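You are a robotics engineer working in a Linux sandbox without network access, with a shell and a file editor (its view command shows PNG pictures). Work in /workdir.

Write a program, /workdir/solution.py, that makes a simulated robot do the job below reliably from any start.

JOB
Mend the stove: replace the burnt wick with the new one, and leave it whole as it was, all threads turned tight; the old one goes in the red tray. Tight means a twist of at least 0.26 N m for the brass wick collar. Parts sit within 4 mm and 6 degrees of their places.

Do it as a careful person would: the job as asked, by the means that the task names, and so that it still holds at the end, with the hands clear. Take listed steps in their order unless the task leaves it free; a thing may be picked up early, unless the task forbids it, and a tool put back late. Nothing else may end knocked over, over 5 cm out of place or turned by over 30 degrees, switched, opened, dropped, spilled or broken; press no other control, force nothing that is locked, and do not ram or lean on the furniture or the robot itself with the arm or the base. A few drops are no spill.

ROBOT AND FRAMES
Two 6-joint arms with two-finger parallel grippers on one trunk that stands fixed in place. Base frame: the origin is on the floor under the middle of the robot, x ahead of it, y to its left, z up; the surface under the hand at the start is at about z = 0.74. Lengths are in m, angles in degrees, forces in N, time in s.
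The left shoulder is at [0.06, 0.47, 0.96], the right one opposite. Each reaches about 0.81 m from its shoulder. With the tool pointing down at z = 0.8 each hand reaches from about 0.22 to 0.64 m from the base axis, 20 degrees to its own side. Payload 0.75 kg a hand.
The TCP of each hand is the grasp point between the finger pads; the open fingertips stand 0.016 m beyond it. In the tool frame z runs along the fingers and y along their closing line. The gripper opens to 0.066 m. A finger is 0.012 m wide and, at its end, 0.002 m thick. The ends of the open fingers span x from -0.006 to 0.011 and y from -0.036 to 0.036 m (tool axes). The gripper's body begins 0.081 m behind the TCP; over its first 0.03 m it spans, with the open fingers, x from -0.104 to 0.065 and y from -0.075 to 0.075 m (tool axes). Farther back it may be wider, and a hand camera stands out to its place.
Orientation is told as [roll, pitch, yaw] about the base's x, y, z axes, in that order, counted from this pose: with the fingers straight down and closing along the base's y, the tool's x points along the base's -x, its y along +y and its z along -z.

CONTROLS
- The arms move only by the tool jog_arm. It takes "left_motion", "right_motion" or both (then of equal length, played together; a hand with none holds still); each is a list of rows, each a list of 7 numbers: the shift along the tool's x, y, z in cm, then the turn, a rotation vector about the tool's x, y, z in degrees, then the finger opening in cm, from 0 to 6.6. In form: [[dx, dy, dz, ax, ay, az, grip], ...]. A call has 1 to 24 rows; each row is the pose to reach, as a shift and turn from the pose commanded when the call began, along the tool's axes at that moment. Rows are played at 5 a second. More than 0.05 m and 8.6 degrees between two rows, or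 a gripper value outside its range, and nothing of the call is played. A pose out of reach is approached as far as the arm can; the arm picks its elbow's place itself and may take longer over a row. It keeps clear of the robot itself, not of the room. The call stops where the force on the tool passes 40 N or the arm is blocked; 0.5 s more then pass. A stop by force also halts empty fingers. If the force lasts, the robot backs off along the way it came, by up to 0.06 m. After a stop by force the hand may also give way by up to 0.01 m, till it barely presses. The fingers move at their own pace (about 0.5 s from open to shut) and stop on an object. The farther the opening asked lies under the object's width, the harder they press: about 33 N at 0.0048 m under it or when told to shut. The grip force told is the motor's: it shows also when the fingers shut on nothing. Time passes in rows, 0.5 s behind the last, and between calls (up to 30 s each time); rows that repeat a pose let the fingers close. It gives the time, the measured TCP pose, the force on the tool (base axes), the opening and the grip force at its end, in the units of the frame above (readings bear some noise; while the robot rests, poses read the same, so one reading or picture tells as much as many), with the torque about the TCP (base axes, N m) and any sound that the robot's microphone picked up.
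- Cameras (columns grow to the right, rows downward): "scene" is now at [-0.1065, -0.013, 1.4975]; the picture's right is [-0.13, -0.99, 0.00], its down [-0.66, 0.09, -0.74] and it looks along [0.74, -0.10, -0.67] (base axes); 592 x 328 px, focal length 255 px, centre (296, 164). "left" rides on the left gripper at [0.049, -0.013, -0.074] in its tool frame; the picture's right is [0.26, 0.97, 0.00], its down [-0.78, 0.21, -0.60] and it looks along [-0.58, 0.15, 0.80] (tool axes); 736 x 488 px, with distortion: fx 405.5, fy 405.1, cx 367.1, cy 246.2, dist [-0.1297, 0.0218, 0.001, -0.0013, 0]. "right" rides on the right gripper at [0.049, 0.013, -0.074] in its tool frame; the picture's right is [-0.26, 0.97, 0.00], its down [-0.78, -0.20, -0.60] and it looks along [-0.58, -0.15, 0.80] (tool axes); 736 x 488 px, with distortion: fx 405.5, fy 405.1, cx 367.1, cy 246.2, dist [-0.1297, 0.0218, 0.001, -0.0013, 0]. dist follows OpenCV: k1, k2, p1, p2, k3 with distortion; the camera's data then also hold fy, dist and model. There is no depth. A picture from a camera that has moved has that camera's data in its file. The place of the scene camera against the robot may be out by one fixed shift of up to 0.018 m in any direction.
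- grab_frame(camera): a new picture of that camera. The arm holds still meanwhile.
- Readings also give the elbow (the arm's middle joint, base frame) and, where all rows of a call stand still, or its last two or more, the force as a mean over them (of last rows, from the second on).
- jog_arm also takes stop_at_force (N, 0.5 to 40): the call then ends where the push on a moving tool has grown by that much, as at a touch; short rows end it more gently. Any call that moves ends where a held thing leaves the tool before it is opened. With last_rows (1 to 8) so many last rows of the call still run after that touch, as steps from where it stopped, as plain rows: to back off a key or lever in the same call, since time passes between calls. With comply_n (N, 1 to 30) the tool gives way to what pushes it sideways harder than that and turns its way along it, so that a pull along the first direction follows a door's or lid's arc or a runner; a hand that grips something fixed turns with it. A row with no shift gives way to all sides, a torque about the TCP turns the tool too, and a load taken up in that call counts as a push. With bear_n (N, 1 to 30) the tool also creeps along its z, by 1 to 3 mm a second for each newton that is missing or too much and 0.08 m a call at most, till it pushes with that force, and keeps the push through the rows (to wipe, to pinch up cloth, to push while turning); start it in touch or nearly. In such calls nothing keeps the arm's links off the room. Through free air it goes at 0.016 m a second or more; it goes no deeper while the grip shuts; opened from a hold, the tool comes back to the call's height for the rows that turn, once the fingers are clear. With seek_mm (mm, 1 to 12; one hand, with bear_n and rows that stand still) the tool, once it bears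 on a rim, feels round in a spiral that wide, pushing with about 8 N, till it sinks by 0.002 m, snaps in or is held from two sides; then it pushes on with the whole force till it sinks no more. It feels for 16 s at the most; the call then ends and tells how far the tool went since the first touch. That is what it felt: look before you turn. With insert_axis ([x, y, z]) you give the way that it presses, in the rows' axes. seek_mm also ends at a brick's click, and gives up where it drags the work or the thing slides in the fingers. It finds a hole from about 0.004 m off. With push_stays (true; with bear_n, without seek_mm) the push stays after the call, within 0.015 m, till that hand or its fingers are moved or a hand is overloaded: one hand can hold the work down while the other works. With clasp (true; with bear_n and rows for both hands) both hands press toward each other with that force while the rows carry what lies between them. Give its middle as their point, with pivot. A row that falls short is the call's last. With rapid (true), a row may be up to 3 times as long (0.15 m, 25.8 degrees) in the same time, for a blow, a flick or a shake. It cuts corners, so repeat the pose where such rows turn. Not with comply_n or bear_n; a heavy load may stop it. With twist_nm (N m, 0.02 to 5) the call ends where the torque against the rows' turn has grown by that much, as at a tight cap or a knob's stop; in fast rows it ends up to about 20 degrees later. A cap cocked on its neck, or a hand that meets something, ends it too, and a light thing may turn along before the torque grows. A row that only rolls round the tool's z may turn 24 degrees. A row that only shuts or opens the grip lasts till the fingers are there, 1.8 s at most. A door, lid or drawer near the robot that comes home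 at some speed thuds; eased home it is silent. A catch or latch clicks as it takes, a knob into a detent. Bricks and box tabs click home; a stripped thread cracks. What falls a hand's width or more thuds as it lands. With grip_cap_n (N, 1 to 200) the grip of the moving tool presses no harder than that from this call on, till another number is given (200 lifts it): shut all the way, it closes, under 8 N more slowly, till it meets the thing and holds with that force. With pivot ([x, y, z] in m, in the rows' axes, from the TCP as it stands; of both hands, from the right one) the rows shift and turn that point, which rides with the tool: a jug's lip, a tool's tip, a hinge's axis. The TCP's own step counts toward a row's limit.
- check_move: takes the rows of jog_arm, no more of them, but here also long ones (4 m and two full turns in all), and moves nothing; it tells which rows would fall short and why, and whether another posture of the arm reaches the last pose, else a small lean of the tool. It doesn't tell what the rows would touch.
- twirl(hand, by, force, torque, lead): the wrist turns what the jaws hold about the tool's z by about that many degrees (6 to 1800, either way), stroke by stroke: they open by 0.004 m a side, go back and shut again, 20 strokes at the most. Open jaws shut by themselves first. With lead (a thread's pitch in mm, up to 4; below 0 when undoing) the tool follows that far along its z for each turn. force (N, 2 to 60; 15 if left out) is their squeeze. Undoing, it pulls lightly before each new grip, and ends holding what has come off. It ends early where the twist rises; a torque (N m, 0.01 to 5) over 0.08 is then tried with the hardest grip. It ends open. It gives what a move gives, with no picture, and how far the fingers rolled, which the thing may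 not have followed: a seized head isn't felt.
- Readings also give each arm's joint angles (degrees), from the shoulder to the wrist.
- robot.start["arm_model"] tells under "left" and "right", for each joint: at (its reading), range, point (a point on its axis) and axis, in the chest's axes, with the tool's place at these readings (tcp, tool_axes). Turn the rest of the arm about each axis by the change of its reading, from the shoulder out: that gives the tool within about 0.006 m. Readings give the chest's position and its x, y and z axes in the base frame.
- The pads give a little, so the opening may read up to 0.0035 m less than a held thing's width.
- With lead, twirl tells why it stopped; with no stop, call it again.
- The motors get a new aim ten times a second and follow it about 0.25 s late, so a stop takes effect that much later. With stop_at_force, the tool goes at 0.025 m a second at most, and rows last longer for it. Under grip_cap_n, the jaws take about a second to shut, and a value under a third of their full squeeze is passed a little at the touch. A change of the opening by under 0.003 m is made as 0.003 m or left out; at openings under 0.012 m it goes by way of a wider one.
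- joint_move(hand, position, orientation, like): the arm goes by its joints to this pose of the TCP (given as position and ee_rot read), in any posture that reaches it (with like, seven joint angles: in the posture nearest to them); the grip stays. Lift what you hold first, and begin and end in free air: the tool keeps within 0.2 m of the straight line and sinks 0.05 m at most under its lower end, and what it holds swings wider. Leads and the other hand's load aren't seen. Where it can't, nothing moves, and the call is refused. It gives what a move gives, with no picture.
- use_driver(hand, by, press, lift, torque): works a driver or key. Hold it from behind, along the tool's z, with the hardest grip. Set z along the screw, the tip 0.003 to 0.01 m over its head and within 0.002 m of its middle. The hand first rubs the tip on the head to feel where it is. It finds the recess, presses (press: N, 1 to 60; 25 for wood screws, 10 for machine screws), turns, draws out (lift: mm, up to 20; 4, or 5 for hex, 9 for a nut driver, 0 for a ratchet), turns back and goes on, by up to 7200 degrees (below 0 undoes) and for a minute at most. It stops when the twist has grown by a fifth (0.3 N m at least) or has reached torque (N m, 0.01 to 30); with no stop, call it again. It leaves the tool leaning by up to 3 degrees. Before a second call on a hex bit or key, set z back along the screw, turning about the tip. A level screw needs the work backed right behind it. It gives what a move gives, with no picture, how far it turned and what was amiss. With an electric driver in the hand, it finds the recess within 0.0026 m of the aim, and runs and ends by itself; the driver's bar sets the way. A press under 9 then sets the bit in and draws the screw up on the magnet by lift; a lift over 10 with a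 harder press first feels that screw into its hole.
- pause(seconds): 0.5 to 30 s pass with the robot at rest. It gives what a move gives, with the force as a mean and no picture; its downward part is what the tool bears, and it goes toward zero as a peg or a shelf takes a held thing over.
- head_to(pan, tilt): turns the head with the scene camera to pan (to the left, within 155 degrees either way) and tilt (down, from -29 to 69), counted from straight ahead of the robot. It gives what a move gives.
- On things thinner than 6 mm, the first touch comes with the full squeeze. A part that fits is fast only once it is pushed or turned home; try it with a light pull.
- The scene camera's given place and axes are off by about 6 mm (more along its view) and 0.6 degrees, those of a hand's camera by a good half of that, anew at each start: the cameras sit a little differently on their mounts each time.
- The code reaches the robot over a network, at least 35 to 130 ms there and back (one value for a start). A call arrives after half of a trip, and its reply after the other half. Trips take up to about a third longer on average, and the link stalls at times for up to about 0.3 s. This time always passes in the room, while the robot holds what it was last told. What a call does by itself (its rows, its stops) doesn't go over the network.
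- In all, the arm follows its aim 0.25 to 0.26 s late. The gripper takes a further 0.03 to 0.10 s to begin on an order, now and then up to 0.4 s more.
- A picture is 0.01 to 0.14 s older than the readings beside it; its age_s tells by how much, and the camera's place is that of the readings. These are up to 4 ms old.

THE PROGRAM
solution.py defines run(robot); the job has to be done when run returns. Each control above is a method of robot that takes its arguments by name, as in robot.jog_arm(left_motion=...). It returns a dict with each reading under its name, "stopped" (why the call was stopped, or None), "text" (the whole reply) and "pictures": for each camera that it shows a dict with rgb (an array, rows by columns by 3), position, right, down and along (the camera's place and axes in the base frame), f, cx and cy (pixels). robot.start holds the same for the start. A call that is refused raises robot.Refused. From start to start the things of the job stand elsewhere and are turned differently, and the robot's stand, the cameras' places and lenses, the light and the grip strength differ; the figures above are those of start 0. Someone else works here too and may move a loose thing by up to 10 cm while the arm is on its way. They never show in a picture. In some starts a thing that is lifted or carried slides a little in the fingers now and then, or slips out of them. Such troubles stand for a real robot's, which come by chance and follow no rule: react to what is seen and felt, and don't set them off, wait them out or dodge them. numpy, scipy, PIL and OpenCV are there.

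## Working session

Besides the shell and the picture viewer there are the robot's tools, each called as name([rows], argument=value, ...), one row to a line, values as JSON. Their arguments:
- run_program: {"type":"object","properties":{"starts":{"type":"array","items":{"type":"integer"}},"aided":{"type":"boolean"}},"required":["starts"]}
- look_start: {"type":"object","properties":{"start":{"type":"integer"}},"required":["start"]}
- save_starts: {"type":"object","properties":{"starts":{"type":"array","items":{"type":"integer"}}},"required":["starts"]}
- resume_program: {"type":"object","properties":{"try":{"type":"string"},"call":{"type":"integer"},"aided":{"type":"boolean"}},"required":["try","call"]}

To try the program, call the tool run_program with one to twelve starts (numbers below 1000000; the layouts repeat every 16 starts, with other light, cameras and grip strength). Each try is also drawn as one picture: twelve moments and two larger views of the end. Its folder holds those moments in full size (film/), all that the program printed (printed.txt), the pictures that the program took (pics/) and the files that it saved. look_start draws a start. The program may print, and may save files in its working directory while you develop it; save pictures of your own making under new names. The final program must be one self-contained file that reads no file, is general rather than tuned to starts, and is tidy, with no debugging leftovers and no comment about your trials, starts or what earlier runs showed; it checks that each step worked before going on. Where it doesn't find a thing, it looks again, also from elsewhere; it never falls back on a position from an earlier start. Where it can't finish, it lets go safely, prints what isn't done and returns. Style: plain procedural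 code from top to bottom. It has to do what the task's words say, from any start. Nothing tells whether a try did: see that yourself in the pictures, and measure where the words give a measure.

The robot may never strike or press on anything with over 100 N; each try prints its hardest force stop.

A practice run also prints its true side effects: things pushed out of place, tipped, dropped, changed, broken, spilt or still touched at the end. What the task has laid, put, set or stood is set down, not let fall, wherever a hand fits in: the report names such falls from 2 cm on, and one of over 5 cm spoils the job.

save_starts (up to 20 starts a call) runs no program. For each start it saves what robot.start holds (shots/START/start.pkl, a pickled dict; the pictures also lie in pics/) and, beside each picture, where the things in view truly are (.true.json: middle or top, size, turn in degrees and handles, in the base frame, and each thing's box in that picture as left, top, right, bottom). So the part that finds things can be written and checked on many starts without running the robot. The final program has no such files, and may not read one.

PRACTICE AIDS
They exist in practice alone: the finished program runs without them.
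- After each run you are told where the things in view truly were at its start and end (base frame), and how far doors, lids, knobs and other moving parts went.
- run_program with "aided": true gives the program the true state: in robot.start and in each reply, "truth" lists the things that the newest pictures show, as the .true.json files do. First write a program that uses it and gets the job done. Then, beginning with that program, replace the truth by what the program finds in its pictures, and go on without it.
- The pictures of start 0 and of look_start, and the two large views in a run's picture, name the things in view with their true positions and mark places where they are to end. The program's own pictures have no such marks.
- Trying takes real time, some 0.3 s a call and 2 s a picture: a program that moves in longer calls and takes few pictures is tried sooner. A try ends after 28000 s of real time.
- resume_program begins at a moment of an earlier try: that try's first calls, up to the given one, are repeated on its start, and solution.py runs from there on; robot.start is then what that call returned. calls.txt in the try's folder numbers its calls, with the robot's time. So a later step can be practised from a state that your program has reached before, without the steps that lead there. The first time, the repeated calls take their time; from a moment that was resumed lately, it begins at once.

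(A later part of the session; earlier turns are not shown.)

```bash
cd /workdir; for r in 040_start15 041_start19 042_start27; do echo == $r; grep -E "OFF|FORCED|!!|END|set_down|^ +nudge|Trace" runs/$r/dbg.txt | cut -c1-160; done; sed -n 1,20p runs/040_start15/dbg.txt | cut -c1-170
```

```text
== 040_start15
  set_down(left,top plate,.) [call 444 t 902 real 1349]
OFF sum [2.6 1.9 0. ] 3.2 turn 0.7 tank [598.8 250.8] -91.0 chimney:[ 1. -1.]0 top plate:[1. 1.]1 pan rest:[2. 1.]1
  nudge(pan rest,.) [call 462 t 936 real 1417]
OFF sum [1.4 0.7 0. ] 1.6 turn 1.2 tank [598.8 250.8] -91.0 chimney:[0. 0.]0 top plate:[0. 1.]1 pan rest:[0. 0.]1
FORCED by [-1.  -3.9  0. ] 5
OFF sum [-0.4 -1.8  0. ] 1.8 turn 7.2 tank [598.8 250.8] -91.0 chimney:[ 0. -1.]0 top plate:[-1. -2.]2 pan rest:[-1. -3.]8
  nudge(pan rest,.) [call 500 t 1002 real 1578]
OFF sum [-0.9  1.1  0. ] 1.4 turn 0.6 tank [598.8 250.8] -91.0 chimney:[ 0. -1.]0 top plate:[-1. -1.]2 pan rest:[-1.  0.]1
FORCED by [2.8 2.8 0. ] -7
OFF sum [1.9 2.6 0. ] 3.2 turn -6.5 tank [598.8 250.8] -91.0 chimney:[ 0. -1.]0 top plate:[0. 1.]1 pan rest:[1. 2.]-6
  nudge(pan rest,.) [call 539 t 1071 real 1745]
OFF sum [-0.2  1.1  0. ] 1.1 turn -0.6 tank [598.8 250.8] -91.0 chimney:[0. 0.]0 top plate:[1. 1.]0 pan rest:[0. 0.]0
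== 041_start19
  set_down(left,top plate,.) [call 437 t 897 real 1307]
OFF sum [1.1 0.8 0. ] 1.4 turn 1.2 tank [549.8 200.8] -91.0 chimney:[0. 0.]2 top plate:[0. 1.]1 pan rest:[1. 0.]2
FORCED by [0.5 4.  0. ] -5
OFF sum [1.  3.9 0. ] 4.0 turn -5.0 tank [549.8 200.8] -91.0 chimney:[0. 0.]2 top plate:[0. 2.]2 pan rest:[0. 3.]-4
  nudge(pan rest,.) [call 476 t 970 real 1464]
OFF sum [0.3 0.3 0. ] 0.4 turn 0.9 tank [549.8 200.8] -91.0 chimney:[0. 0.]2 top plate:[-1.  1.]2 pan rest:[0. 0.]2
FORCED by [-2.4 -3.2  0. ] 5
OFF sum [-0.8 -2.4  0. ] 2.5 turn 5.8 tank [549.8 200.8] -91.0 chimney:[0. 0.]2 top plate:[-1. -1.]3 pan rest:[-1. -3.]7
  nudge(pan rest,.) [call 516 t 1043 real 1609]
OFF sum [ 0.4 -0.   0. ] 0.4 turn -0.3 tank [549.8 200.8] -91.0 chimney:[0. 0.]2 top plate:[-1. -1.]3 pan rest:[ 0. -1.]1
== 042_start27
  set_down(left,top plate,.) [call 420 t 860 real 1398]
OFF sum [-0.1  1.8  0. ] 1.8 turn 1.2 tank [551.8 200.8] -91.0 chimney:[ 0. -1.]1 top plate:[0. 0.]-4 pan rest:[0. 2.]1
FORCED by [-0.6  4.   0. ] 0
OFF sum [-1.6  4.   0. ] 4.3 turn 1.0 tank [551.8 200.8] -91.0 chimney:[-1.  1.]1 top plate:[-2.  2.]-4 pan rest:[-2.  4.]1
  nudge(pan rest,.) [call 461 t 933 real 1577]
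OFF sum [-0.5 -0.1  0. ] 0.6 turn 0.1 tank [551.8 200.8] -91.0 chimney:[-1.  1.]1 top plate:[-1.  1.]-4 pan rest:[-1.  0.]0
FORCED by [-1.4 -3.7  0. ] 7
OFF sum [-1.3 -2.4  0. ] 2.7 turn 7.8 tank [551.8 200.8] -91.0 chimney:[-1.  0.]1 top plate:[-2. -1.]-2 pan rest:[-2. -3.]8
  nudge(pan rest,.) [call 497 t 997 real 1762]
OFF sum [-0.3 -0.   0. ] 0.3 turn 0.0 tank [551.8 200.8] -91.0 chimney:[-1.  0.]1 top plate:[-2. -1.]-2 pan rest:[-1.  0.]0
try_to_bring(pan rest,top plate,9.0) [call 424 t 0 real 1296]
  choose_pick(pan rest,top plate) -> left top lean 0 world lean 0 q [-33.  63.  41.   1.  74.  -1.] cpu 1
  grasp(left,pan rest,hold,.) [call 424 t 0 real 1296]
    travel(left,.) ->  calls 2 p=[545.3 783.4 804. ] err=[-9.6 -0.  -1.6] 1.2deg F=[1.5, 1.2, -0.4] Tz=-0.04 gap=30.5 q6=-0.3
    look 1 left call 427
    observe(.,pan rest,.,.,{'least': 0.27}) -> True sh 0.54 n 181 moved [0.4 0.5 0.1] [-0.8  0.6  0.6] at [579.7 798.8 738.6] tilt 1.3 yaw -11.9 truth d=[-1. -1. -1.] til
    come_in(left,.) [call 427 t 869 real 1307]
      move(left,.) ->  calls 1 p=[545.8 782.6 793.8] err=[-10.   -1.6  -2.3] 1.2deg F=[-2.8, -1.6, 0.7] Tz=0.03 gap=30.5 q6=0.4
      settle(left,0.002) ->  calls 6 p=[540.8 774.2 774.4] err=[-15.  -10.  -21.7] 4.0deg F=[4.0, 2.7, -1.5] Tz=0.0 gap=30.5 q6=-0.3
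      move(left,.) ->  calls 1 p=[555.6 782.5 795.7] err=[-0.2 -1.7 -0.4] 0.3deg F=[-2.8, -1.8, -0.5] Tz=0.03 gap=30.5 q6=-0.3
      settle(left,0.002) ->  calls 0 p=[555.6 782.5 795.7] err=[-0.2 -1.7 -0.4] 0.3deg F=[-2.8, -1.8, -0.5] Tz=0.03 gap=30.5 q6=-0.3
      move(left,.) ->  calls 1 p=[557.6 783.9 771.1] err=[2.  0.4 7. ] 0.6deg F=[-1.2, -1.2, -0.2] Tz=0.02 gap=30.5 q6=-0.3
      settle(left,0.0012,{'gains': [0.8]}) ->  calls 1 p=[557.9 784.4 766.8] err=[2.3 0.9 2.7] 0.6deg F=[-1.7, -1.1, 0.7] Tz=0.04 gap=30.5 q6=-0.3
      settle(left,0.0012,{'gains': (0.5, 0.35, 0.25, 0.25, 0.25)}) ->  calls 4 p=[554.5 783.4 762.8] err=[-1.1 -0.1 -1.3] 0.5deg F=[-6.2, -3.8, 0.6] Tz=-0.01 gap=30.5 q6=
    set_fingers(left,0.0,200.0) ->  calls 1 p=[555.6 783.5 762.1] err=[-0.  -0.  -2.1] 0.1deg F=[-3.7, -1.5, 0.4] Tz=-0.05 gap=7.7 q6=-0.4
  lift_off(left) [call 442 t 897 real 1342]
    move(left,.,.,{'step': 0.007}) ->  calls 1 p=[551.2 780.5 774. ] err=[ -4.4  -3.  -11.6] 1.6deg F=[0.6, 1.0, -4.3] Tz=0.05 gap=7.7 q6=-0.4
    settle(left,0.004) ->  calls 1 p=[555.1 783.8 781.9] err=[-0.5  0.3 -3.7] 0.1deg F=[5.7, 3.7, -4.9] Tz=-0.01 gap=7.7 q6=-0.4
  set_down(left,top plate,.) [call 444 t 902 real 1349]
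    travel(left,.) ->  calls 2 p=[579.5 270.5 954.2] err=[ 0.   0.2 -2.5] 0.8deg F=[1.1, -0.8, -4.0] Tz=0.01 gap=7.7 q6=-24.3
```

```bash
cd /workdir && cat src/*.py > solution.py && python dev/lint.py solution.py; awk 'length>120' solution.py; python -c "import ast;ast.parse(open('solution.py').read())"; grep -nE "open\(|pickle|DBG|truth|dbg" solution.py; cp solution.py dev/final_043.py; diff dev/final_036.py solution.py
```

```text
unused top ['run']
attrs never read set()
396,397c396,397
< REST = [turned((75.6, 159, 'black'), (75.6, 165.4, 'slate'), (65, 165.4, 'black'), (65, 159))] + [
<     box((19.3, 74.2), (-3.8, 3.8), (165.4, 186.4), 'black', pose(turn=(0, 0, 45 + 90 * k))) for k in range(4)]
---
> REST = [turned((75.6, 159, 'black'), (75.6, 166.4, 'slate'), (64.4, 166.4, 'black'), (64.4, 159))] + [
>     box((19.3, 73.7), (-3.4, 3.4), (166.4, 185.9), 'black', pose(turn=(0, 0, 45 + 90 * k))) for k in range(4)]
981a982,985
> def flat_on_table(thing):
>     return pose((*thing.frame[:2, 3], world.table), (0, 0, bearing(thing.frame[:, 0])))
> 
> 
984,985c988
<     flat = pose((*thing.frame[:2, 3], world.table), (0, 0, bearing(thing.frame[:, 0])))
<     return observe(view, thing, (shift, shift, 0.0015), (0.4, 0.4, 3 if thing.period else 0), flat)
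---
>     return observe(view, thing, (shift, shift, 0.0015), (0.4, 0.4, 3 if thing.period else 0), flat_on_table(thing))
1451a1455,1460
> def stray_turn(part):
>     """Degrees by which a part on its guide is turned from the nearest of its proper turns."""
>     turn = bearing((inv(place_on(part, part.guide)) @ part.frame)[:, 0])
>     return (turn + part.period / 2) % part.period - part.period / 2 if part.period else 0
> 
> 
1457,1458c1466,1467
<     turn = (bearing(off[:, 0]) + part.period / 2) % part.period - part.period / 2 if part.period else 0
<     return norm(off[:2, 3]) < 0.004 and -0.005 < off[2, 3] < 0.003 and tilt_of(off) < 3.2 and abs(turn) < 3.5
---
>     level = -0.005 < off[2, 3] < 0.003 and tilt_of(off) < 3.2
>     return level and norm(off[:2, 3]) < 0.004 and abs(stray_turn(part)) < 3.5
1656a1666,1676
> def line_up(arm, goal):
>     """Settles the hand at goal in free air; where it stays off, its command is tied to the readings anew."""
>     for _ in range(3):
>         move(arm, goal)
>         settle(arm, 0.002)
>         if norm(gap_between(tool(arm), goal)[0]) < 0.006:
>             return
>         rebase(arm)
>     raise Trouble(f'the {arm.name} hand cannot be lined up')
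> 
> 
1659,1660c1679
<     move(arm, backed(goal, STANDOFF - 0.01))
<     settle(arm, 0.002)
---
>     line_up(arm, backed(goal, STANDOFF - 0.01))
1702c1721,1722
< def pick_up(arm, part, hold, grip):
---
> def grasp(arm, part, hold, grip):
>     """Goes to the part, measures it from close by and takes hold of it."""
1713,1714d1732
<     lift_off(arm)
<     part.misses.clear()
1858c1876,1878
<         pick_up(arm, part, hold, grip)
---
>         grasp(arm, part, hold, grip)
>         lift_off(arm)
>         part.misses.clear()
1911a1932,1974
> def off_axis(part, under, lean):
>     """How far a fitted part stands off the axis of one below it, seen from a distance; notes how both are turned."""
>     view, places = look_at(world.worker, middle_of(world.chimney), 0.29, lean=lean), []
>     for thing in (under, part):
>         frame = raised(flat_on_table(thing), thing.seat)
>         frame = best_yaw(view, thing.solids, frame, 30) if thing.period else frame
>         free = freedoms(frame, (0.003, 0.003, 0), (0, 0, 3 if thing.period else 0))
>         result = locate(view, thing.solids, frame, free, surroundings([thing]))
>         if result['share'] < FAINT:
>             lose(world.tank, fallen=False)
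>             raise Trouble(f'the {thing.name} is not where it was')
>         shift_pile(thing, spun(thing.frame, bearing((inv(thing.frame) @ result['frame'])[:, 0])))
>         places.append(result['frame'][:2, 3])
>     return np.r_[places[1] - places[0], 0]
> 
> 
> def nudge(part, shift):
>     """Shifts and squares a fitted part without lifting it; it takes along those below, once their play is used up."""
>     arm, hold, grip = choose_pick(part, part.guide)
>     grasp(arm, part, hold, grip)
>     move(arm, pose(shift) @ spun(part.frame, -stray_turn(part)) @ arm.grip)
>     settle(arm, 0.0008)
>     let_go(arm)
>     centre_on_guide(part)
>     part.misses.clear()
>     back_out(arm)
>     confirm(look(arm), part)
> 
> 
> def true_up(part):
>     """Sees to it that the play of the fits under the topmost part has not added up."""
>     for count in range(5):
>         try:
>             off = off_axis(part.guide, world.tank, 20) + off_axis(part, part.guide, -5)
>             if norm(off) < 0.0026 + 0.0002 * count and is_seated(part):
>                 return
>             nudge(part, -off)
>         except Trouble as trouble:
>             print(f'Trying again: {trouble}.')
>         bring(part, part.guide)
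>     raise GiveUp(f'the {part.name} could not be centred over the tank')
> 
> 
2071a2135,2136
>     true_up(w.rest)
>     to_do.pop(0)
2097c2162
<              'screwing the collar tight', 'putting the stove together']
---
>              'screwing the collar tight', 'putting the stove together', 'centring its top']
```

run_program(starts=[64,65,66,67,68,69,70,71,72,73,78,79], aided=false)

```text
start 64: the program ran to its end; ended at 992 s after 474 calls; force stops 0; side effects: none; picture: runs/043_start64/film.png
truly, at the start (base frame, m): new wick middle [0.382, 0.047, 0.763], turned -6.0 degrees; flame spreader middle [0.55, 0.15, 0.86], turned -90.0 degrees; burner cone middle [0.55, 0.15, 0.844], turned -90.0 degrees; stove chimney middle [0.55, 0.15, 0.85], turned -90.0 degrees; stove top plate middle [0.55, 0.15, 0.902], turned -90.0 degrees; iron pan rest middle [0.55, 0.15, 0.913], turned -90.0 degrees; stove scrap top [0.544, -0.225, 0.744], turned -123.0 degrees; paraffin stove tank middle [0.539, 0.151, 0.799], turned -90.0 degrees
truly, at the end (base frame, m): flame spreader middle [0.552, 0.152, 0.86], turned -92.0 degrees; burner cone middle [0.552, 0.152, 0.844], turned -92.0 degrees; stove chimney middle [0.552, 0.152, 0.85], turned -86.0 degrees; stove top plate middle [0.552, 0.153, 0.902], turned -90.0 degrees; iron pan rest middle [0.552, 0.153, 0.913], turned -90.0 degrees; burnt wick middle [0.545, -0.224, 0.767], turned -162.0 degrees; stove scrap top [0.545, -0.224, 0.744], turned -123.0 degrees; red tray middle [0.545, -0.224, 0.755], turned -123.0 degrees
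Trying again: the new wick is not where it should be.
The stove is mended.

start 65: the program ran to its end; ended at 858 s after 414 calls; force stops 0; side effects: none; picture: runs/043_start65/film.png
truly, at the start (base frame, m): new wick middle [0.537, 0.062, 0.763], turned 105.0 degrees; flame spreader middle [0.55, 0.25, 0.86], turned -90.0 degrees; burner cone middle [0.55, 0.25, 0.844], turned -90.0 degrees; stove chimney middle [0.55, 0.25, 0.85], turned -90.0 degrees; stove top plate middle [0.55, 0.25, 0.902], turned -90.0 degrees; iron pan rest middle [0.55, 0.25, 0.913], turned -90.0 degrees; stove scrap top [0.359, -0.046, 0.744], turned -51.0 degrees; red tray middle [0.359, -0.046, 0.755], turned -51.0 degrees; paraffin stove tank middle [0.539, 0.251, 0.799], turned -90.0 degrees
truly, at the end (base frame, m): flame spreader middle [0.547, 0.248, 0.86], turned -91.0 degrees; burner cone middle [0.548, 0.247, 0.844], turned -86.0 degrees; stove chimney middle [0.547, 0.247, 0.85], turned -93.0 degrees; stove top plate middle [0.547, 0.248, 0.902], turned -94.0 degrees; iron pan rest middle [0.548, 0.248, 0.913], turned -92.0 degrees; burnt wick middle [0.359, -0.046, 0.767], turned -129.0 degrees; stove scrap top [0.359, -0.046, 0.744], turned -51.0 degrees; paraffin stove tank middle [0.535, 0.25, 0.799], turned -93.0 degrees
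The stove is mended.

start 66: the program ran to its end; ended at 852 s after 410 calls; force stops 0; side effects: none; picture: runs/043_start66/film.png
truly, at the start (base frame, m): new wick middle [0.328, 0.069, 0.763], turned 120.0 degrees; flame spreader middle [0.55, 0.25, 0.86], turned -90.0 degrees; burner cone middle [0.55, 0.25, 0.844], turned -90.0 degrees; stove chimney middle [0.55, 0.25, 0.85], turned -90.0 degrees; stove top plate middle [0.55, 0.25, 0.902], turned -90.0 degrees; iron pan rest middle [0.55, 0.25, 0.913], turned -90.0 degrees; stove scrap top [0.533, 0.032, 0.744], turned 96.0 degrees; red tray middle [0.533, 0.032, 0.755], turned 96.0 degrees; paraffin stove tank middle [0.539, 0.251, 0.799], turned -90.0 degrees
truly, at the end (base frame, m): flame spreader middle [0.537, 0.245, 0.86], turned -98.0 degrees; burner cone middle [0.538, 0.246, 0.844], turned -101.0 degrees; stove chimney middle [0.539, 0.246, 0.85], turned -101.0 degrees; stove top plate middle [0.538, 0.245, 0.902], turned -101.0 degrees; iron pan rest middle [0.539, 0.247, 0.913], turned -99.0 degrees; burnt wick middle [0.53, 0.03, 0.767], turned -107.0 degrees; stove scrap top [0.533, 0.032, 0.744], turned 96.0 degrees; paraffin stove tank middle [0.527, 0.248, 0.799], turned -101.0 degrees
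The stove is mended.

start 67: the program ran to its end; ended at 930 s after 448 calls; force stops 0; side effects: none; picture: runs/043_start67/film.png
truly, at the start (base frame, m): new wick middle [0.313, 0.023, 0.763], turned 125.0 degrees; stove chimney middle [0.55, 0.2, 0.85], turned -90.0 degrees; stove top plate middle [0.55, 0.2, 0.902], turned -90.0 degrees; iron pan rest middle [0.55, 0.2, 0.913], turned -90.0 degrees; stove scrap top [0.536, -0.007, 0.744], turned -55.0 degrees; red tray middle [0.536, -0.007, 0.755], turned -55.0 degrees; paraffin stove tank middle [0.539, 0.201, 0.799], turned -90.0 degrees
truly, at the end (base frame, m): flame spreader middle [0.549, 0.2, 0.86], turned -91.0 degrees; burner cone middle [0.55, 0.199, 0.844], turned -91.0 degrees; stove chimney middle [0.549, 0.2, 0.85], turned -91.0 degrees; stove top plate middle [0.55, 0.201, 0.902], turned -90.0 degrees; iron pan rest middle [0.549, 0.201, 0.913], turned -90.0 degrees; burnt wick middle [0.536, -0.009, 0.767], turned -102.0 degrees; stove scrap top [0.537, -0.008, 0.744], turned -55.0 degrees; paraffin stove tank middle [0.537, 0.201, 0.799], turned -91.0 degrees
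The stove is mended.

start 68: the program ran to its end; ended at 995 s after 471 calls; force stops 0; side effects: none; picture: runs/043_start68/film.png
truly, at the start (base frame, m): new wick middle [0.459, 0.044, 0.763], turned -76.0 degrees; flame spreader middle [0.55, 0.3, 0.86], turned -90.0 degrees; burner cone middle [0.55, 0.3, 0.844], turned -90.0 degrees; stove chimney middle [0.55, 0.3, 0.85], turned -90.0 degrees; stove top plate middle [0.55, 0.3, 0.902], turned -90.0 degrees; iron pan rest middle [0.55, 0.3, 0.913], turned -90.0 degrees; stove scrap top [0.604, -0.051, 0.744], turned -88.0 degrees; red tray middle [0.604, -0.051, 0.755], turned -88.0 degrees; paraffin stove tank middle [0.539, 0.301, 0.799], turned -90.0 degrees
truly, at the end (base frame, m): flame spreader middle [0.549, 0.3, 0.86], turned -92.0 degrees; burner cone middle [0.55, 0.3, 0.844], turned -94.0 degrees; stove chimney middle [0.549, 0.3, 0.85], turned -91.0 degrees; stove top plate middle [0.549, 0.301, 0.902], turned -90.0 degrees; iron pan rest middle [0.548, 0.302, 0.913], turned -93.0 degrees; burnt wick middle [0.606, -0.048, 0.767], turned -150.0 degrees; stove scrap top [0.608, -0.048, 0.744], turned -88.0 degrees; paraffin stove tank middle [0.539, 0.301, 0.799], turned -92.0 degrees
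The stove is mended.

start 69: the program ran to its end; ended at 889 s after 426 calls; force stops 0; side effects: none; picture: runs/043_start69/film.png
truly, at the start (base frame, m): new wick middle [0.387, 0.225, 0.763], turned 14.0 degrees; burner cone middle [0.55, 0.3, 0.844], turned -90.0 degrees; stove chimney middle [0.55, 0.3, 0.85], turned -90.0 degrees; stove top plate middle [0.55, 0.3, 0.902], turned -90.0 degrees; iron pan rest middle [0.55, 0.3, 0.913], turned -90.0 degrees; stove scrap top [0.547, 0.028, 0.744], turned 112.0 degrees; paraffin stove tank middle [0.538, 0.301, 0.799], turned -90.0 degrees
truly, at the end (base frame, m): flame spreader middle [0.549, 0.299, 0.86], turned -90.0 degrees; burner cone middle [0.549, 0.299, 0.844], turned -92.0 degrees; stove chimney middle [0.549, 0.298, 0.85], turned -91.0 degrees; stove top plate middle [0.549, 0.299, 0.902], turned -89.0 degrees; iron pan rest middle [0.549, 0.3, 0.913], turned -92.0 degrees; burnt wick middle [0.548, 0.028, 0.767], turned -110.0 degrees; stove scrap top [0.548, 0.028, 0.744], turned 112.0 degrees; paraffin stove tank middle [0.537, 0.3, 0.799], turned -92.0 degrees
Trying again: the wick collar slipped out of the fingers.
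The stove is mended.

start 70: the program ran to its end; ended at 970 s after 460 calls; force stops 0; side effects: none; picture: runs/043_start70/film.png
truly, at the start (base frame, m): new wick middle [0.599, 0.053, 0.763], turned 166.0 degrees; flame spreader middle [0.55, 0.2, 0.86], turned -90.0 degrees; burner cone middle [0.55, 0.2, 0.844], turned -90.0 degrees; stove chimney middle [0.55, 0.2, 0.85], turned -90.0 degrees; stove top plate middle [0.55, 0.2, 0.902], turned -90.0 degrees; iron pan rest middle [0.55, 0.2, 0.913], turned -90.0 degrees; stove scrap top [0.536, -0.078, 0.744], turned -57.0 degrees; red tray middle [0.536, -0.078, 0.755], turned -57.0 degrees; paraffin stove tank middle [0.539, 0.201, 0.799], turned -90.0 degrees
truly, at the end (base frame, m): flame spreader middle [0.533, 0.196, 0.86], turned -94.0 degrees; burner cone middle [0.533, 0.194, 0.844], turned -93.0 degrees; stove chimney middle [0.533, 0.193, 0.85], turned -94.0 degrees; stove top plate middle [0.532, 0.194, 0.902], turned -93.0 degrees; iron pan rest middle [0.533, 0.195, 0.913], turned -104.0 degrees; burnt wick middle [0.525, -0.065, 0.767], turned -108.0 degrees; stove scrap top [0.537, -0.078, 0.744], turned -57.0 degrees; paraffin stove tank middle [0.522, 0.199, 0.799], turned -106.0 degrees
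The stove is mended.

start 71: the program ran to its end; ended at 923 s after 438 calls; force stops 0; side effects: none; picture: runs/043_start71/film.png
truly, at the start (base frame, m): new wick middle [0.387, 0.021, 0.763], turned 65.0 degrees; flame spreader middle [0.55, 0.25, 0.86], turned -90.0 degrees; burner cone middle [0.55, 0.25, 0.844], turned -90.0 degrees; stove chimney middle [0.55, 0.25, 0.85], turned -90.0 degrees; stove top plate middle [0.55, 0.25, 0.902], turned -90.0 degrees; iron pan rest middle [0.55, 0.25, 0.913], turned -90.0 degrees; stove scrap top [0.575, -0.007, 0.744], turned 57.0 degrees; red tray middle [0.575, -0.007, 0.755], turned 57.0 degrees; paraffin stove tank middle [0.539, 0.251, 0.799], turned -90.0 degrees
truly, at the end (base frame, m): flame spreader middle [0.548, 0.251, 0.86], turned -89.0 degrees; burner cone middle [0.549, 0.251, 0.844], turned -90.0 degrees; stove chimney middle [0.549, 0.251, 0.85], turned -90.0 degrees; stove top plate middle [0.549, 0.251, 0.902], turned -92.0 degrees; iron pan rest middle [0.549, 0.252, 0.913], turned -89.0 degrees; burnt wick middle [0.576, -0.008, 0.767], turned -80.0 degrees; stove scrap top [0.575, -0.007, 0.744], turned 57.0 degrees; paraffin stove tank middle [0.538, 0.251, 0.799], turned -90.0 degrees
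The stove is mended.

start 72: the program ran to its end; ended at 957 s after 464 calls; force stops 0; side effects: none; picture: runs/043_start72/film.png
truly, at the start (base frame, m): new wick middle [0.348, 0.071, 0.763], turned -36.0 degrees; burner cone middle [0.55, 0.3, 0.844], turned -90.0 degrees; stove chimney middle [0.55, 0.3, 0.85], turned -90.0 degrees; stove top plate middle [0.55, 0.3, 0.902], turned -90.0 degrees; iron pan rest middle [0.55, 0.3, 0.913], turned -90.0 degrees; stove scrap top [0.552, 0.035, 0.744], turned -113.0 degrees; paraffin stove tank middle [0.538, 0.301, 0.799], turned -90.0 degrees
truly, at the end (base frame, m): flame spreader middle [0.547, 0.299, 0.86], turned -90.0 degrees; burner cone middle [0.547, 0.3, 0.844], turned -92.0 degrees; stove chimney middle [0.546, 0.3, 0.85], turned 90.0 degrees; stove top plate middle [0.547, 0.299, 0.902], turned -88.0 degrees; iron pan rest middle [0.548, 0.299, 0.913], turned -93.0 degrees; burnt wick middle [0.553, 0.034, 0.767], turned -108.0 degrees; stove scrap top [0.551, 0.035, 0.744], turned -113.0 degrees; paraffin stove tank middle [0.535, 0.301, 0.799], turned -94.0 degrees
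The stove is mended.

start 73: the program ran to its end; ended at 906 s after 439 calls; force stops 0; side effects: none; picture: runs/043_start73/film.png
truly, at the start (base frame, m): new wick middle [0.398, 0.026, 0.763], turned 147.0 degrees; flame spreader middle [0.55, 0.2, 0.86], turned -90.0 degrees; burner cone middle [0.55, 0.2, 0.844], turned -90.0 degrees; stove chimney middle [0.55, 0.2, 0.85], turned -90.0 degrees; stove top plate middle [0.55, 0.2, 0.902], turned -90.0 degrees; iron pan rest middle [0.55, 0.2, 0.913], turned -90.0 degrees; stove scrap top [0.581, 0.015, 0.744], turned 88.0 degrees; paraffin stove tank middle [0.539, 0.201, 0.799], turned -90.0 degrees; red tray middle [0.581, 0.015, 0.755], turned 88.0 degrees
truly, at the end (base frame, m): flame spreader middle [0.55, 0.199, 0.86], turned -94.0 degrees; burner cone middle [0.549, 0.199, 0.844], turned -89.0 degrees; stove chimney middle [0.55, 0.199, 0.85], turned -89.0 degrees; stove top plate middle [0.549, 0.2, 0.902], turned -91.0 degrees; iron pan rest middle [0.549, 0.201, 0.913], turned -90.0 degrees; burnt wick middle [0.582, 0.011, 0.767], turned -66.0 degrees; stove scrap top [0.581, 0.014, 0.744], turned 88.0 degrees; paraffin stove tank middle [0.537, 0.201, 0.799], turned -91.0 degrees
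The stove is mended.

start 78: the program ran to its end; ended at 884 s after 438 calls; force stops 0; side effects: none; picture: runs/043_start78/film.png
truly, at the start (base frame, m): new wick middle [0.506, 0.081, 0.763], turned -32.0 degrees; flame spreader middle [0.55, 0.3, 0.86], turned -90.0 degrees; burner cone middle [0.55, 0.3, 0.844], turned -90.0 degrees; stove chimney middle [0.55, 0.3, 0.85], turned -90.0 degrees; stove top plate middle [0.55, 0.3, 0.902], turned -90.0 degrees; iron pan rest middle [0.55, 0.3, 0.913], turned -90.0 degrees; stove scrap top [0.351, 0.054, 0.744], turned -48.0 degrees; red tray middle [0.351, 0.054, 0.755], turned -48.0 degrees; paraffin stove tank middle [0.538, 0.301, 0.799], turned -90.0 degrees
truly, at the end (base frame, m): flame spreader middle [0.55, 0.299, 0.86], turned -91.0 degrees; burner cone middle [0.549, 0.299, 0.844], turned -94.0 degrees; stove chimney middle [0.548, 0.299, 0.85], turned -91.0 degrees; stove top plate middle [0.548, 0.299, 0.902], turned -91.0 degrees; iron pan rest middle [0.547, 0.298, 0.913], turned -91.0 degrees; burnt wick middle [0.351, 0.054, 0.767], turned -130.0 degrees; stove scrap top [0.353, 0.052, 0.744], turned -48.0 degrees; paraffin stove tank middle [0.538, 0.3, 0.799], turned -91.0 degrees
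Trying again: the pan rest is not where it should be.
The stove is mended.

start 79: the program ran to its end; ended at 1012 s after 499 calls; force stops 0; side effects: none; picture: runs/043_start79/film.png
truly, at the start (base frame, m): new wick middle [0.612, 0.061, 0.763], turned -50.0 degrees; flame spreader middle [0.6, 0.25, 0.86], turned -90.0 degrees; burner cone middle [0.6, 0.25, 0.844], turned -90.0 degrees; stove chimney middle [0.6, 0.25, 0.85], turned -90.0 degrees; stove top plate middle [0.6, 0.25, 0.902], turned -90.0 degrees; iron pan rest middle [0.6, 0.25, 0.913], turned -90.0 degrees; stove scrap top [0.388, 0.103, 0.744], turned 79.0 degrees; red tray middle [0.388, 0.103, 0.755], turned 79.0 degrees
truly, at the end (base frame, m): flame spreader middle [0.595, 0.248, 0.86], turned -91.0 degrees; burner cone middle [0.596, 0.248, 0.844], turned -93.0 degrees; stove chimney middle [0.595, 0.247, 0.85], turned -92.0 degrees; stove top plate middle [0.595, 0.248, 0.902], turned -92.0 degrees; iron pan rest middle [0.596, 0.248, 0.913], turned -92.0 degrees; burnt wick middle [0.387, 0.102, 0.767], turned -118.0 degrees; stove scrap top [0.388, 0.103, 0.744], turned 79.0 degrees; paraffin stove tank middle [0.583, 0.25, 0.799], turned -92.0 degrees
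Trying again: the fingers did not close on the wick collar as they should.
The stove is mended.
```

```bash
cd /workdir; ls; wc -l src/*.py; ls runs | tail -15; cat dev/mk.sh; cat runs/043_start70/printed.txt; cat runs/043_start72/printed.txt; cat runs/043_start64/printed.txt
```

```text
dev
old
pics
runs
shots
solution.py
src
src_023
src_025
src_026
src_031
src_036
start0
    35 src/10_head.py
   329 src/20_vis.py
   169 src/30_things.py
    44 src/40_kin.py
   306 src/50_move.py
   523 src/60_see.py
   212 src/65_plan.py
   356 src/70_carry.py
   195 src/80_job.py
  2169 total
040_start15
041_start19
042_start27
043_start64
043_start65
043_start66
043_start67
043_start68
043_start69
043_start70
043_start71
043_start72
043_start73
043_start78
043_start79
#!/bin/bash
cd /workdir; cat src/*.py dev/dbg2.py "$@" > solution.py
The stove is mended.
The stove is mended.
Trying again: the new wick is not where it should be.
The stove is mended.
```

```bash
cd /workdir; for f in src/0*.py src/1*.py src/2*.py; do echo "#### $f"; cat $f; done
```

```text
#### src/0*.py
#### src/10_head.py
"""Replaces the wick of a paraffin stove.

The stove and its parts are found by laying the edges of solid models on the camera pictures. The arm
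is calibrated on the stove, and every grasp and every fit is aimed by a fresh look of the hand camera.
"""
from itertools import chain, compress, islice, product

import cv2
import numpy as np
from numpy.linalg import inv, norm
from scipy.ndimage import maximum_filter
from scipy.optimize import least_squares
from scipy.spatial import ConvexHull
from scipy.spatial.distance import cdist
from scipy.spatial.transform import Rotation


class Record:
    """A bundle of named values."""

    def __init__(self, **values):
        vars(self).update(values)


class Trouble(Exception):
    """A step that did not work and may be tried again."""


class GiveUp(Exception):
    """Something that keeps the job from being finished."""


world = Record()


#### src/20_vis.py
# ---------------------------------------------------------------- poses

def pose(position=(0, 0, 0), turn=(0, 0, 0)):
    """4x4 pose from a position and a rotation (matrix, or rotation vector in degrees)."""
    out = np.eye(4)
    turn = np.asarray(turn, float)
    out[:3, :3] = turn if turn.ndim == 2 else Rotation.from_rotvec(turn, degrees=True).as_matrix()
    out[:3, 3] = position
    return out


def apply(frame, points):
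    return np.asarray(points, float) @ frame[:3, :3].T + frame[:3, 3]


def turn_of(frame):
    return Rotation.from_matrix(frame[:3, :3]).as_rotvec(degrees=True)


def unit(vectors):
    return vectors / (norm(vectors, axis=-1, keepdims=True) + 1e-12)


def raised(frame, height):
    return pose((0, 0, height)) @ frame


def backed(frame, distance):
    return frame @ pose((0, 0, -distance))


def spun(frame, degrees):
    return frame @ pose(turn=(0, 0, degrees))


def tilt_of(frame):
    return np.degrees(np.arccos(np.clip(frame[2, 2], -1, 1)))


def bearing(vector):
    return np.degrees(np.arctan2(vector[1], vector[0]))


def toward(degrees):
    return np.array([np.cos(np.radians(degrees)), np.sin(np.radians(degrees)), 0])


def turn_about(axis, start, end):
    """Degrees about axis from a direction at right angles to it toward another."""
    return np.degrees(np.arctan2(np.cross(start, end) @ axis, start @ end))


def square(count):
    """The points of a square grid, from -count to count."""
    line = np.arange(-count, count + 1.0)
    return np.stack([*np.meshgrid(line, line), np.zeros((len(line),) * 2)], -1)


def gap_between(frame, goal):
    """Shift (m) and turn (degrees) that take frame to goal, in the base's axes."""
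    return goal[:3, 3] - frame[:3, 3], turn_of(goal @ inv(frame))


# ---------------------------------------------------------------- solids

COLOURS = dict(table=(135, 135, 135), green=(78, 145, 112), cream=(200, 190, 160), black=(26, 26, 28),
               brass=(165, 120, 40), steel=(125, 125, 128), iron=(95, 88, 85), white=(250, 245, 235),
               red=(150, 25, 20), brown=(85, 50, 30), beige=(135, 128, 108), slate=(60, 58, 64), pit=(20, 18, 15),
               unknown=(np.nan,) * 3)


def turned(*profile, at=np.eye(4)):
    """Solid of revolution from (radius mm, height mm, colour of the face up to the next point)."""
    points = np.array([p[:2] for p in profile], float) / 1000
    step, level = np.diff(points, axis=0), (points[:, 1].min() + points[:, 1].max()) / 2
    return dict(at=at, points=points, normals=unit(np.c_[step[:, 1], -step[:, 0]]),
                middle=(0, 0, level), size=norm(points - (0, level), axis=1).max(),
                colours=np.array([COLOURS[p[2]] for p in profile[:-1]], float))


def hull(corners, colour, at=np.eye(4)):
    """Convex solid from its corners in mm."""
    shape = ConvexHull(np.array(corners, float) / 1000)
    edges = sorted(tuple(np.intersect1d(shape.simplices[a], shape.simplices[b]))
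                   for a in range(len(shape.simplices)) for b in shape.neighbors[a]
                   if a < b and shape.equations[a, :3] @ shape.equations[b, :3] < 0.99)
    middle = shape.points.mean(0)
    return dict(at=at, planes=np.unique(shape.equations.round(7), axis=0), edges=shape.points[np.array(edges)],
                middle=middle, size=norm(shape.points - middle, axis=1).max(), colour=np.array(COLOURS[colour], float))


def box(xs, ys, zs, colour, at=np.eye(4)):
    return hull([(x, y, z) for x in xs for y in ys for z in zs], colour, at)


def panel(radius, outline, colour):
    """A patch on the -x side of an upright cylinder, from the (degrees, height) of one half's corners."""
    return hull([r * toward(180 + side * angle) + (0, 0, z)
                 for angle, z in outline for side in (1, -1) for r in (radius, radius - 3)], colour)


def moved(frame, solids):
    return [dict(solid, at=frame @ solid['at']) for solid in solids]


def hit_turned(solid, eye, rays):
    """Depth, normal and colour where rays meet a solid of revolution, in its own frame."""
    (r0, z0), (r1, z1) = solid['points'][:-1].T, solid['points'][1:].T
    dx, dy, dz = rays.T[:, :, None]
    flat = np.abs(z1 - z0) < 1e-6
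    slope = (r1 - r0) / np.where(flat, 1, z1 - z0)
    reach = r0 + slope * (eye[2] - z0)
    a = dx * dx + dy * dy - (slope * dz) ** 2
    b = eye[0] * dx + eye[1] * dy - reach * slope * dz
    c = eye[0] ** 2 + eye[1] ** 2 - reach ** 2
    with np.errstate(invalid='ignore', divide='ignore'):
        radical = np.sqrt(b * b - a * c)
        depths = np.full(a.shape, np.inf)
        for t in ((-b - radical) / a, (-b + radical) / a):
            z = eye[2] + t * dz
            depths = np.where(~flat & (t > 0) & (t < depths) & ((z - z0) * (z - z1) <= 0), t, depths)
        t = (z0 - eye[2]) / dz
        r = np.hypot(eye[0] + t * dx, eye[1] + t * dy)
        depths = np.where(flat & (t > 0) & ((r - r0) * (r - r1) <= 0), t, depths)
    face, depth = depths.argmin(1), depths.min(1)
    outward = unit((eye + np.minimum(depth, 9)[:, None] * rays)[:, :2])
    normals = solid['normals'][face]
    return depth, np.c_[outward * normals[:, :1], normals[:, 1]], solid['colours'][face]


def hit_hull(solid, eye, rays):
    """Depth, normal and colour where rays meet a convex solid, in its own frame."""
    planes = solid['planes']
    rate = rays @ planes[:, :3].T
    t = -(planes[:, :3] @ eye + planes[:, 3]) / np.where(np.abs(rate) < 1e-9, 1e-9, rate)
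    entries = np.where(rate < 0, t, -np.inf)
    enter, leave = entries.max(1), np.where(rate >= 0, t, np.inf).min(1)
    depth = np.where((enter < leave) & (leave > 0), np.maximum(enter, 0), np.inf)
    return depth, planes[entries.argmax(1), :3], np.tile(solid['colour'], (len(rays), 1))


def cast(solids, rays, up):
    """Depth and shaded colour seen along rays; solids, rays and up are in the camera's frame."""
    depth = np.full(len(rays), np.inf)
    colour = np.tile(np.array(COLOURS['table'], float), (len(rays), 1))
    directions = unit(rays)
    for solid in solids:
        axes, middle = solid['at'][:3, :3], apply(solid['at'], solid['middle'])
        near = np.flatnonzero(middle @ middle - (directions @ middle) ** 2 < solid['size'] ** 2)
        if len(near):
            hit = hit_turned if 'points' in solid else hit_hull
            d, normals, c = hit(solid, -solid['at'][:3, 3] @ axes, rays[near] @ axes)
            nearer = d < depth[near]
            depth[near[nearer]] = d[nearer]
            colour[near[nearer]] = (c * (0.65 + 0.35 * (normals @ (up @ axes)))[:, None])[nearer]
    return depth, colour


def edge_points(solid, spacing):
    """Points and tangents on a solid's creases and outline, about `spacing` radians of view apart."""
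    frame = solid['at']
    eye = -frame[:3, 3] @ frame[:3, :3]
    points, tangents, lines = [], [], list(solid.get('edges', []))
    if 'points' in solid:
        for r, z in dict.fromkeys(map(tuple, solid['points'])):
            if r > 0:
                count = int(np.clip(2 * np.pi * r / (spacing * norm(eye - (0, 0, z))), 16, 200))
                angle = np.arange(count) * 2 * np.pi / count
                points.append(np.c_[r * np.cos(angle), r * np.sin(angle), np.full(count, z)])
                tangents.append(np.c_[-np.sin(angle), np.cos(angle), np.zeros(count)])
        for (r0, z0), (r1, z1), (nr, nz) in zip(solid['points'], solid['points'][1:], solid['normals']):
            cosine = (nr * r0 + nz * (z0 - eye[2])) / (nr * norm(eye[:2]) + 1e-12)
            if abs(cosine) < 1:
                for angle in np.arctan2(eye[1], eye[0]) + np.array([-1, 1]) * np.arccos(cosine):
                    lines.append(np.array([[r * np.cos(angle), r * np.sin(angle), z] for r, z in ((r0, z0), (r1, z1))]))
    for a, b in lines:
        across = norm(np.cross(unit(a - eye), unit(b - eye)))
        count = int(round(across / spacing))
        if count:
            points.append(a + (b - a) * ((np.arange(count) + 0.5) / count)[:, None])
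            tangents.append(np.tile(unit(b - a), (count, 1)))
    if not points:
        return np.zeros((0, 3)), np.zeros((0, 3))
    return apply(frame, np.vstack(points)), np.vstack(tangents) @ frame[:3, :3].T


# ---------------------------------------------------------------- pictures

OPPONENT = np.array([[1 / 3, 1 / 3, 1 / 3], [-1.2, 1.2, 0], [0.6, 0.6, -1.2]])


def prepare(picture):
    """Adds the lens data and colour gradients that edge fitting needs."""
    rgb = np.asarray(picture['rgb'], np.float32)
    view = dict(rgb=rgb, focal=np.array([picture['f'], picture.get('fy', picture['f'])]),
                centre=np.array([picture['cx'], picture['cy']]), dist=np.array(picture.get('dist', np.zeros(5)), float))
    light = cv2.GaussianBlur(rgb.mean(2), (0, 0), 8)[..., None] + 0.25 * np.percentile(rgb, 75)
    for name, blur in (('fine', 0.9), ('coarse', 2.2)):
        smooth = cv2.GaussianBlur(rgb, (0, 0), blur) @ OPPONENT.T.astype(np.float32)
        view[name] = [g * (2.5 * blur + 1) / light for g in np.gradient(smooth, axis=(1, 0))]
    return view


def project(view, points):
    xy = points[..., :2] / np.maximum(points[..., 2:], 1e-3)
    x, y = xy[..., 0], xy[..., 1]
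    k1, k2, p1, p2, k3 = view['dist']
    rr = np.minimum(x * x + y * y, 2.5)
    radial = 1 + rr * (k1 + rr * (k2 + rr * k3))
    bent = np.stack([x * radial + 2 * p1 * x * y + p2 * (rr + 2 * x * x),
                     y * radial + 2 * p2 * x * y + p1 * (rr + 2 * y * y)], -1)
    return bent * view['focal'] + view['centre']


def in_picture(view, pixels, margin=3):
    height, width = view['rgb'].shape[:2]
    return ((pixels > margin) & (pixels < np.array([width, height]) - 1 - margin)).all(-1)


def visible_edges(view, solids, others, up, gap=7):
    """The edge points of solids that should show: 3D point, normal in the picture, expected colour step."""
    found = [edge_points(solid, gap / view['focal'][0]) for solid in solids]
    points, tangents = (np.vstack(part) for part in zip(*found))
    pixels = project(view, points)
    keep = in_picture(view, pixels) & (points[:, 2] > 0.02)
    points, tangents, pixels = points[keep], tangents[keep], pixels[keep]
    normals = unit(project(view, points + 1e-4 * tangents) - pixels) @ [[0, 1], [-1, 0]]
    rays = points / points[:, 2:]
    aside = np.c_[normals * np.minimum(1.2 / view['focal'], 0.0012 / points[:, 2:]), np.zeros(len(points))]
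    keep = cast(solids + others, rays, up)[0] > points[:, 2] - 0.0015
    points, normals, rays, aside = points[keep], normals[keep], rays[keep], aside[keep]
    colour = cast(solids + others, np.vstack([rays + aside, rays - aside]), up)[1].reshape(2, -1, 3)
    step = (colour[0] - colour[1]) @ OPPONENT.T / (colour.mean((0, 2)) + 35)[:, None]
    keep = norm(step, axis=1) > 0.2
    return points[keep], normals[keep], unit(step[keep])


def response(view, scale, pixels, normals, steps):
    """How strongly the picture shows the expected colour step across each edge point (rows) at its pixels."""
    x, y = np.ascontiguousarray(np.moveaxis(pixels, -1, 0), np.float32)
    gx, gy = ((cv2.remap(g, x, y, cv2.INTER_LINEAR) * steps[:, None]).sum(-1) for g in view[scale])
    across = gx * normals[:, :1] + gy * normals[:, 1:]
    along = gy * normals[:, :1] - gx * normals[:, 1:]
    return across - 0.7 * np.abs(along)


def freedoms(frame, shifts, turns):
    """One-sigma displacements (m, degrees) along and about a frame's axes, as twists."""
    axes, origin = frame[:3, :3].T, frame[:3, 3]
    twists = [np.r_[s * axis, 0, 0, 0] for s, axis in zip(np.broadcast_to(shifts, 3), axes) if s]
    twists += [np.radians(s) * np.r_[np.cross(origin, axis), axis]
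               for s, axis in zip(np.broadcast_to(turns, 3), axes) if s]
    return np.array(twists).reshape(-1, 6)


def displacement(free, amounts, pivot):
    """The rigid motion that these amounts of the freedoms make, exact at the pivot."""
    twist = amounts @ free
    turn = Rotation.from_rotvec(twist[3:]).as_matrix()
    return pose(pivot + twist[:3] + np.cross(twist[3:], pivot) - turn @ pivot, turn)


def image_motion(view, points, free):
    """Pixels that each point moves per unit of each freedom."""
    shifted = points + 1e-3 * (free[:, None, :3] + np.cross(free[:, None, 3:], points))
    return np.moveaxis(project(view, shifted) - project(view, points), 0, -1) * 1e3


def refine(view, solids, others, up, free, pivot, amounts, reaches):
    """Pulls the model's edges onto the picture's; gives the amounts, and how well each edge point matches."""
    for reach in reaches:
        motion = displacement(free, amounts, pivot)
        points, normals, steps = visible_edges(view, moved(motion, solids), others, up)
        if len(points) < 8:
            return amounts, np.zeros(1)
        offsets = np.linspace(-reach, reach, 2 * int(max(2 * reach, 6)) + 1)
        pixels = project(view, points)
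        profile = response(view, 'coarse' if reach > 7 else 'fine',
                           pixels[:, None] + offsets[:, None] * normals[:, None], normals, steps)
        inner = profile[:, 1:-1]
        peaks = np.where((inner >= profile[:, :-2]) & (inner > profile[:, 2:]), inner, 0)
        best = (np.sqrt(np.maximum(peaks, 0)) * np.exp(-0.5 * (offsets[1:-1] / reach) ** 2)).argmax(1)
        rows = np.arange(len(points))
        before, at, after = (profile[rows, best + k] for k in range(3))
        between = np.clip(0.5 * (before - after) / np.minimum(before - 2 * at + after, -1e-6), -1, 1)
        miss = offsets[best + 1] + between * (offsets[1] - offsets[0])
        strength = np.clip((peaks[rows, best] - 0.03) / 0.15, 0, 1)
        slopes = np.einsum('nak,na->nk', image_motion(view, points, free), normals)
        change, width = np.zeros(len(free)), max(0.6, reach / 4)
        for _ in range(6):
            weights = strength / (1 + ((miss - slopes @ change) / width) ** 2) ** 2 / (2 * width) ** 2
            change = np.linalg.solve(slopes.T @ (weights[:, None] * slopes) + np.eye(len(free)),
                                     slopes.T @ (weights * miss) - amounts)
        amounts = amounts + change
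    return amounts, strength * np.exp(-0.5 * (miss - slopes @ change) ** 2)


def evidence(matches):
    """How much these matches of edge points speak for a pose, beyond what any clutter would give."""
    return np.sum(matches - 0.33)


def fit(view, solids, others, up, free, pivot, tries=3):
    """The displacement within the freedoms that lays the solids on the picture (all in the camera's frame)."""
    points, normals, steps = visible_edges(view, solids, others, up)
    count = len(points)
    if count < 8:
        return dict(motion=np.eye(4), share=0.0, count=0, evidence=0.0)
    pick = np.linspace(0, count - 1, min(count, 250)).astype(int)
    points, normals, steps = points[pick], normals[pick], steps[pick]
    slopes = image_motion(view, points, free)
    drift = slopes.mean(0)
    scatter = drift @ drift.T + np.eye(2)
    span = np.clip(3 * np.sqrt(np.diag(scatter)), 3, 110)
    grid = np.stack(np.meshgrid(*(np.arange(-(s // 3), s // 3 + 1) * 3 for s in span)), -1)
    shifts = grid.reshape(-1, 2)
    guesses = shifts @ inv(scatter) @ drift
    pixels = project(view, points)[:, None] + np.einsum('nak,gk->nga', slopes, guesses)
    scores = np.tanh(response(view, 'coarse', pixels, normals, steps) / 0.2).mean(0)
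    scores = (scores - 0.004 * (guesses ** 2).sum(1)).reshape(grid.shape[:2])
    tops = np.flatnonzero(scores == maximum_filter(scores, 3))
    results = [refine(view, solids, others, up, free, pivot, guesses[k], (10, 7, 4))
               for k in tops[np.argsort(-scores.ravel()[tops])][:tries]]
    amounts = max(results, key=lambda r: evidence(r[1]) / max(count, len(r[1])) - 0.002 * r[0] @ r[0])[0]
    amounts, matches = refine(view, solids, others, up, free, pivot, amounts, (5, 3, 2.5, 2))
    return dict(motion=displacement(free, amounts, pivot), share=matches.mean(), count=matches.sum(),
                evidence=evidence(matches))

cat: 'src/0*.py': No such file or directory
```

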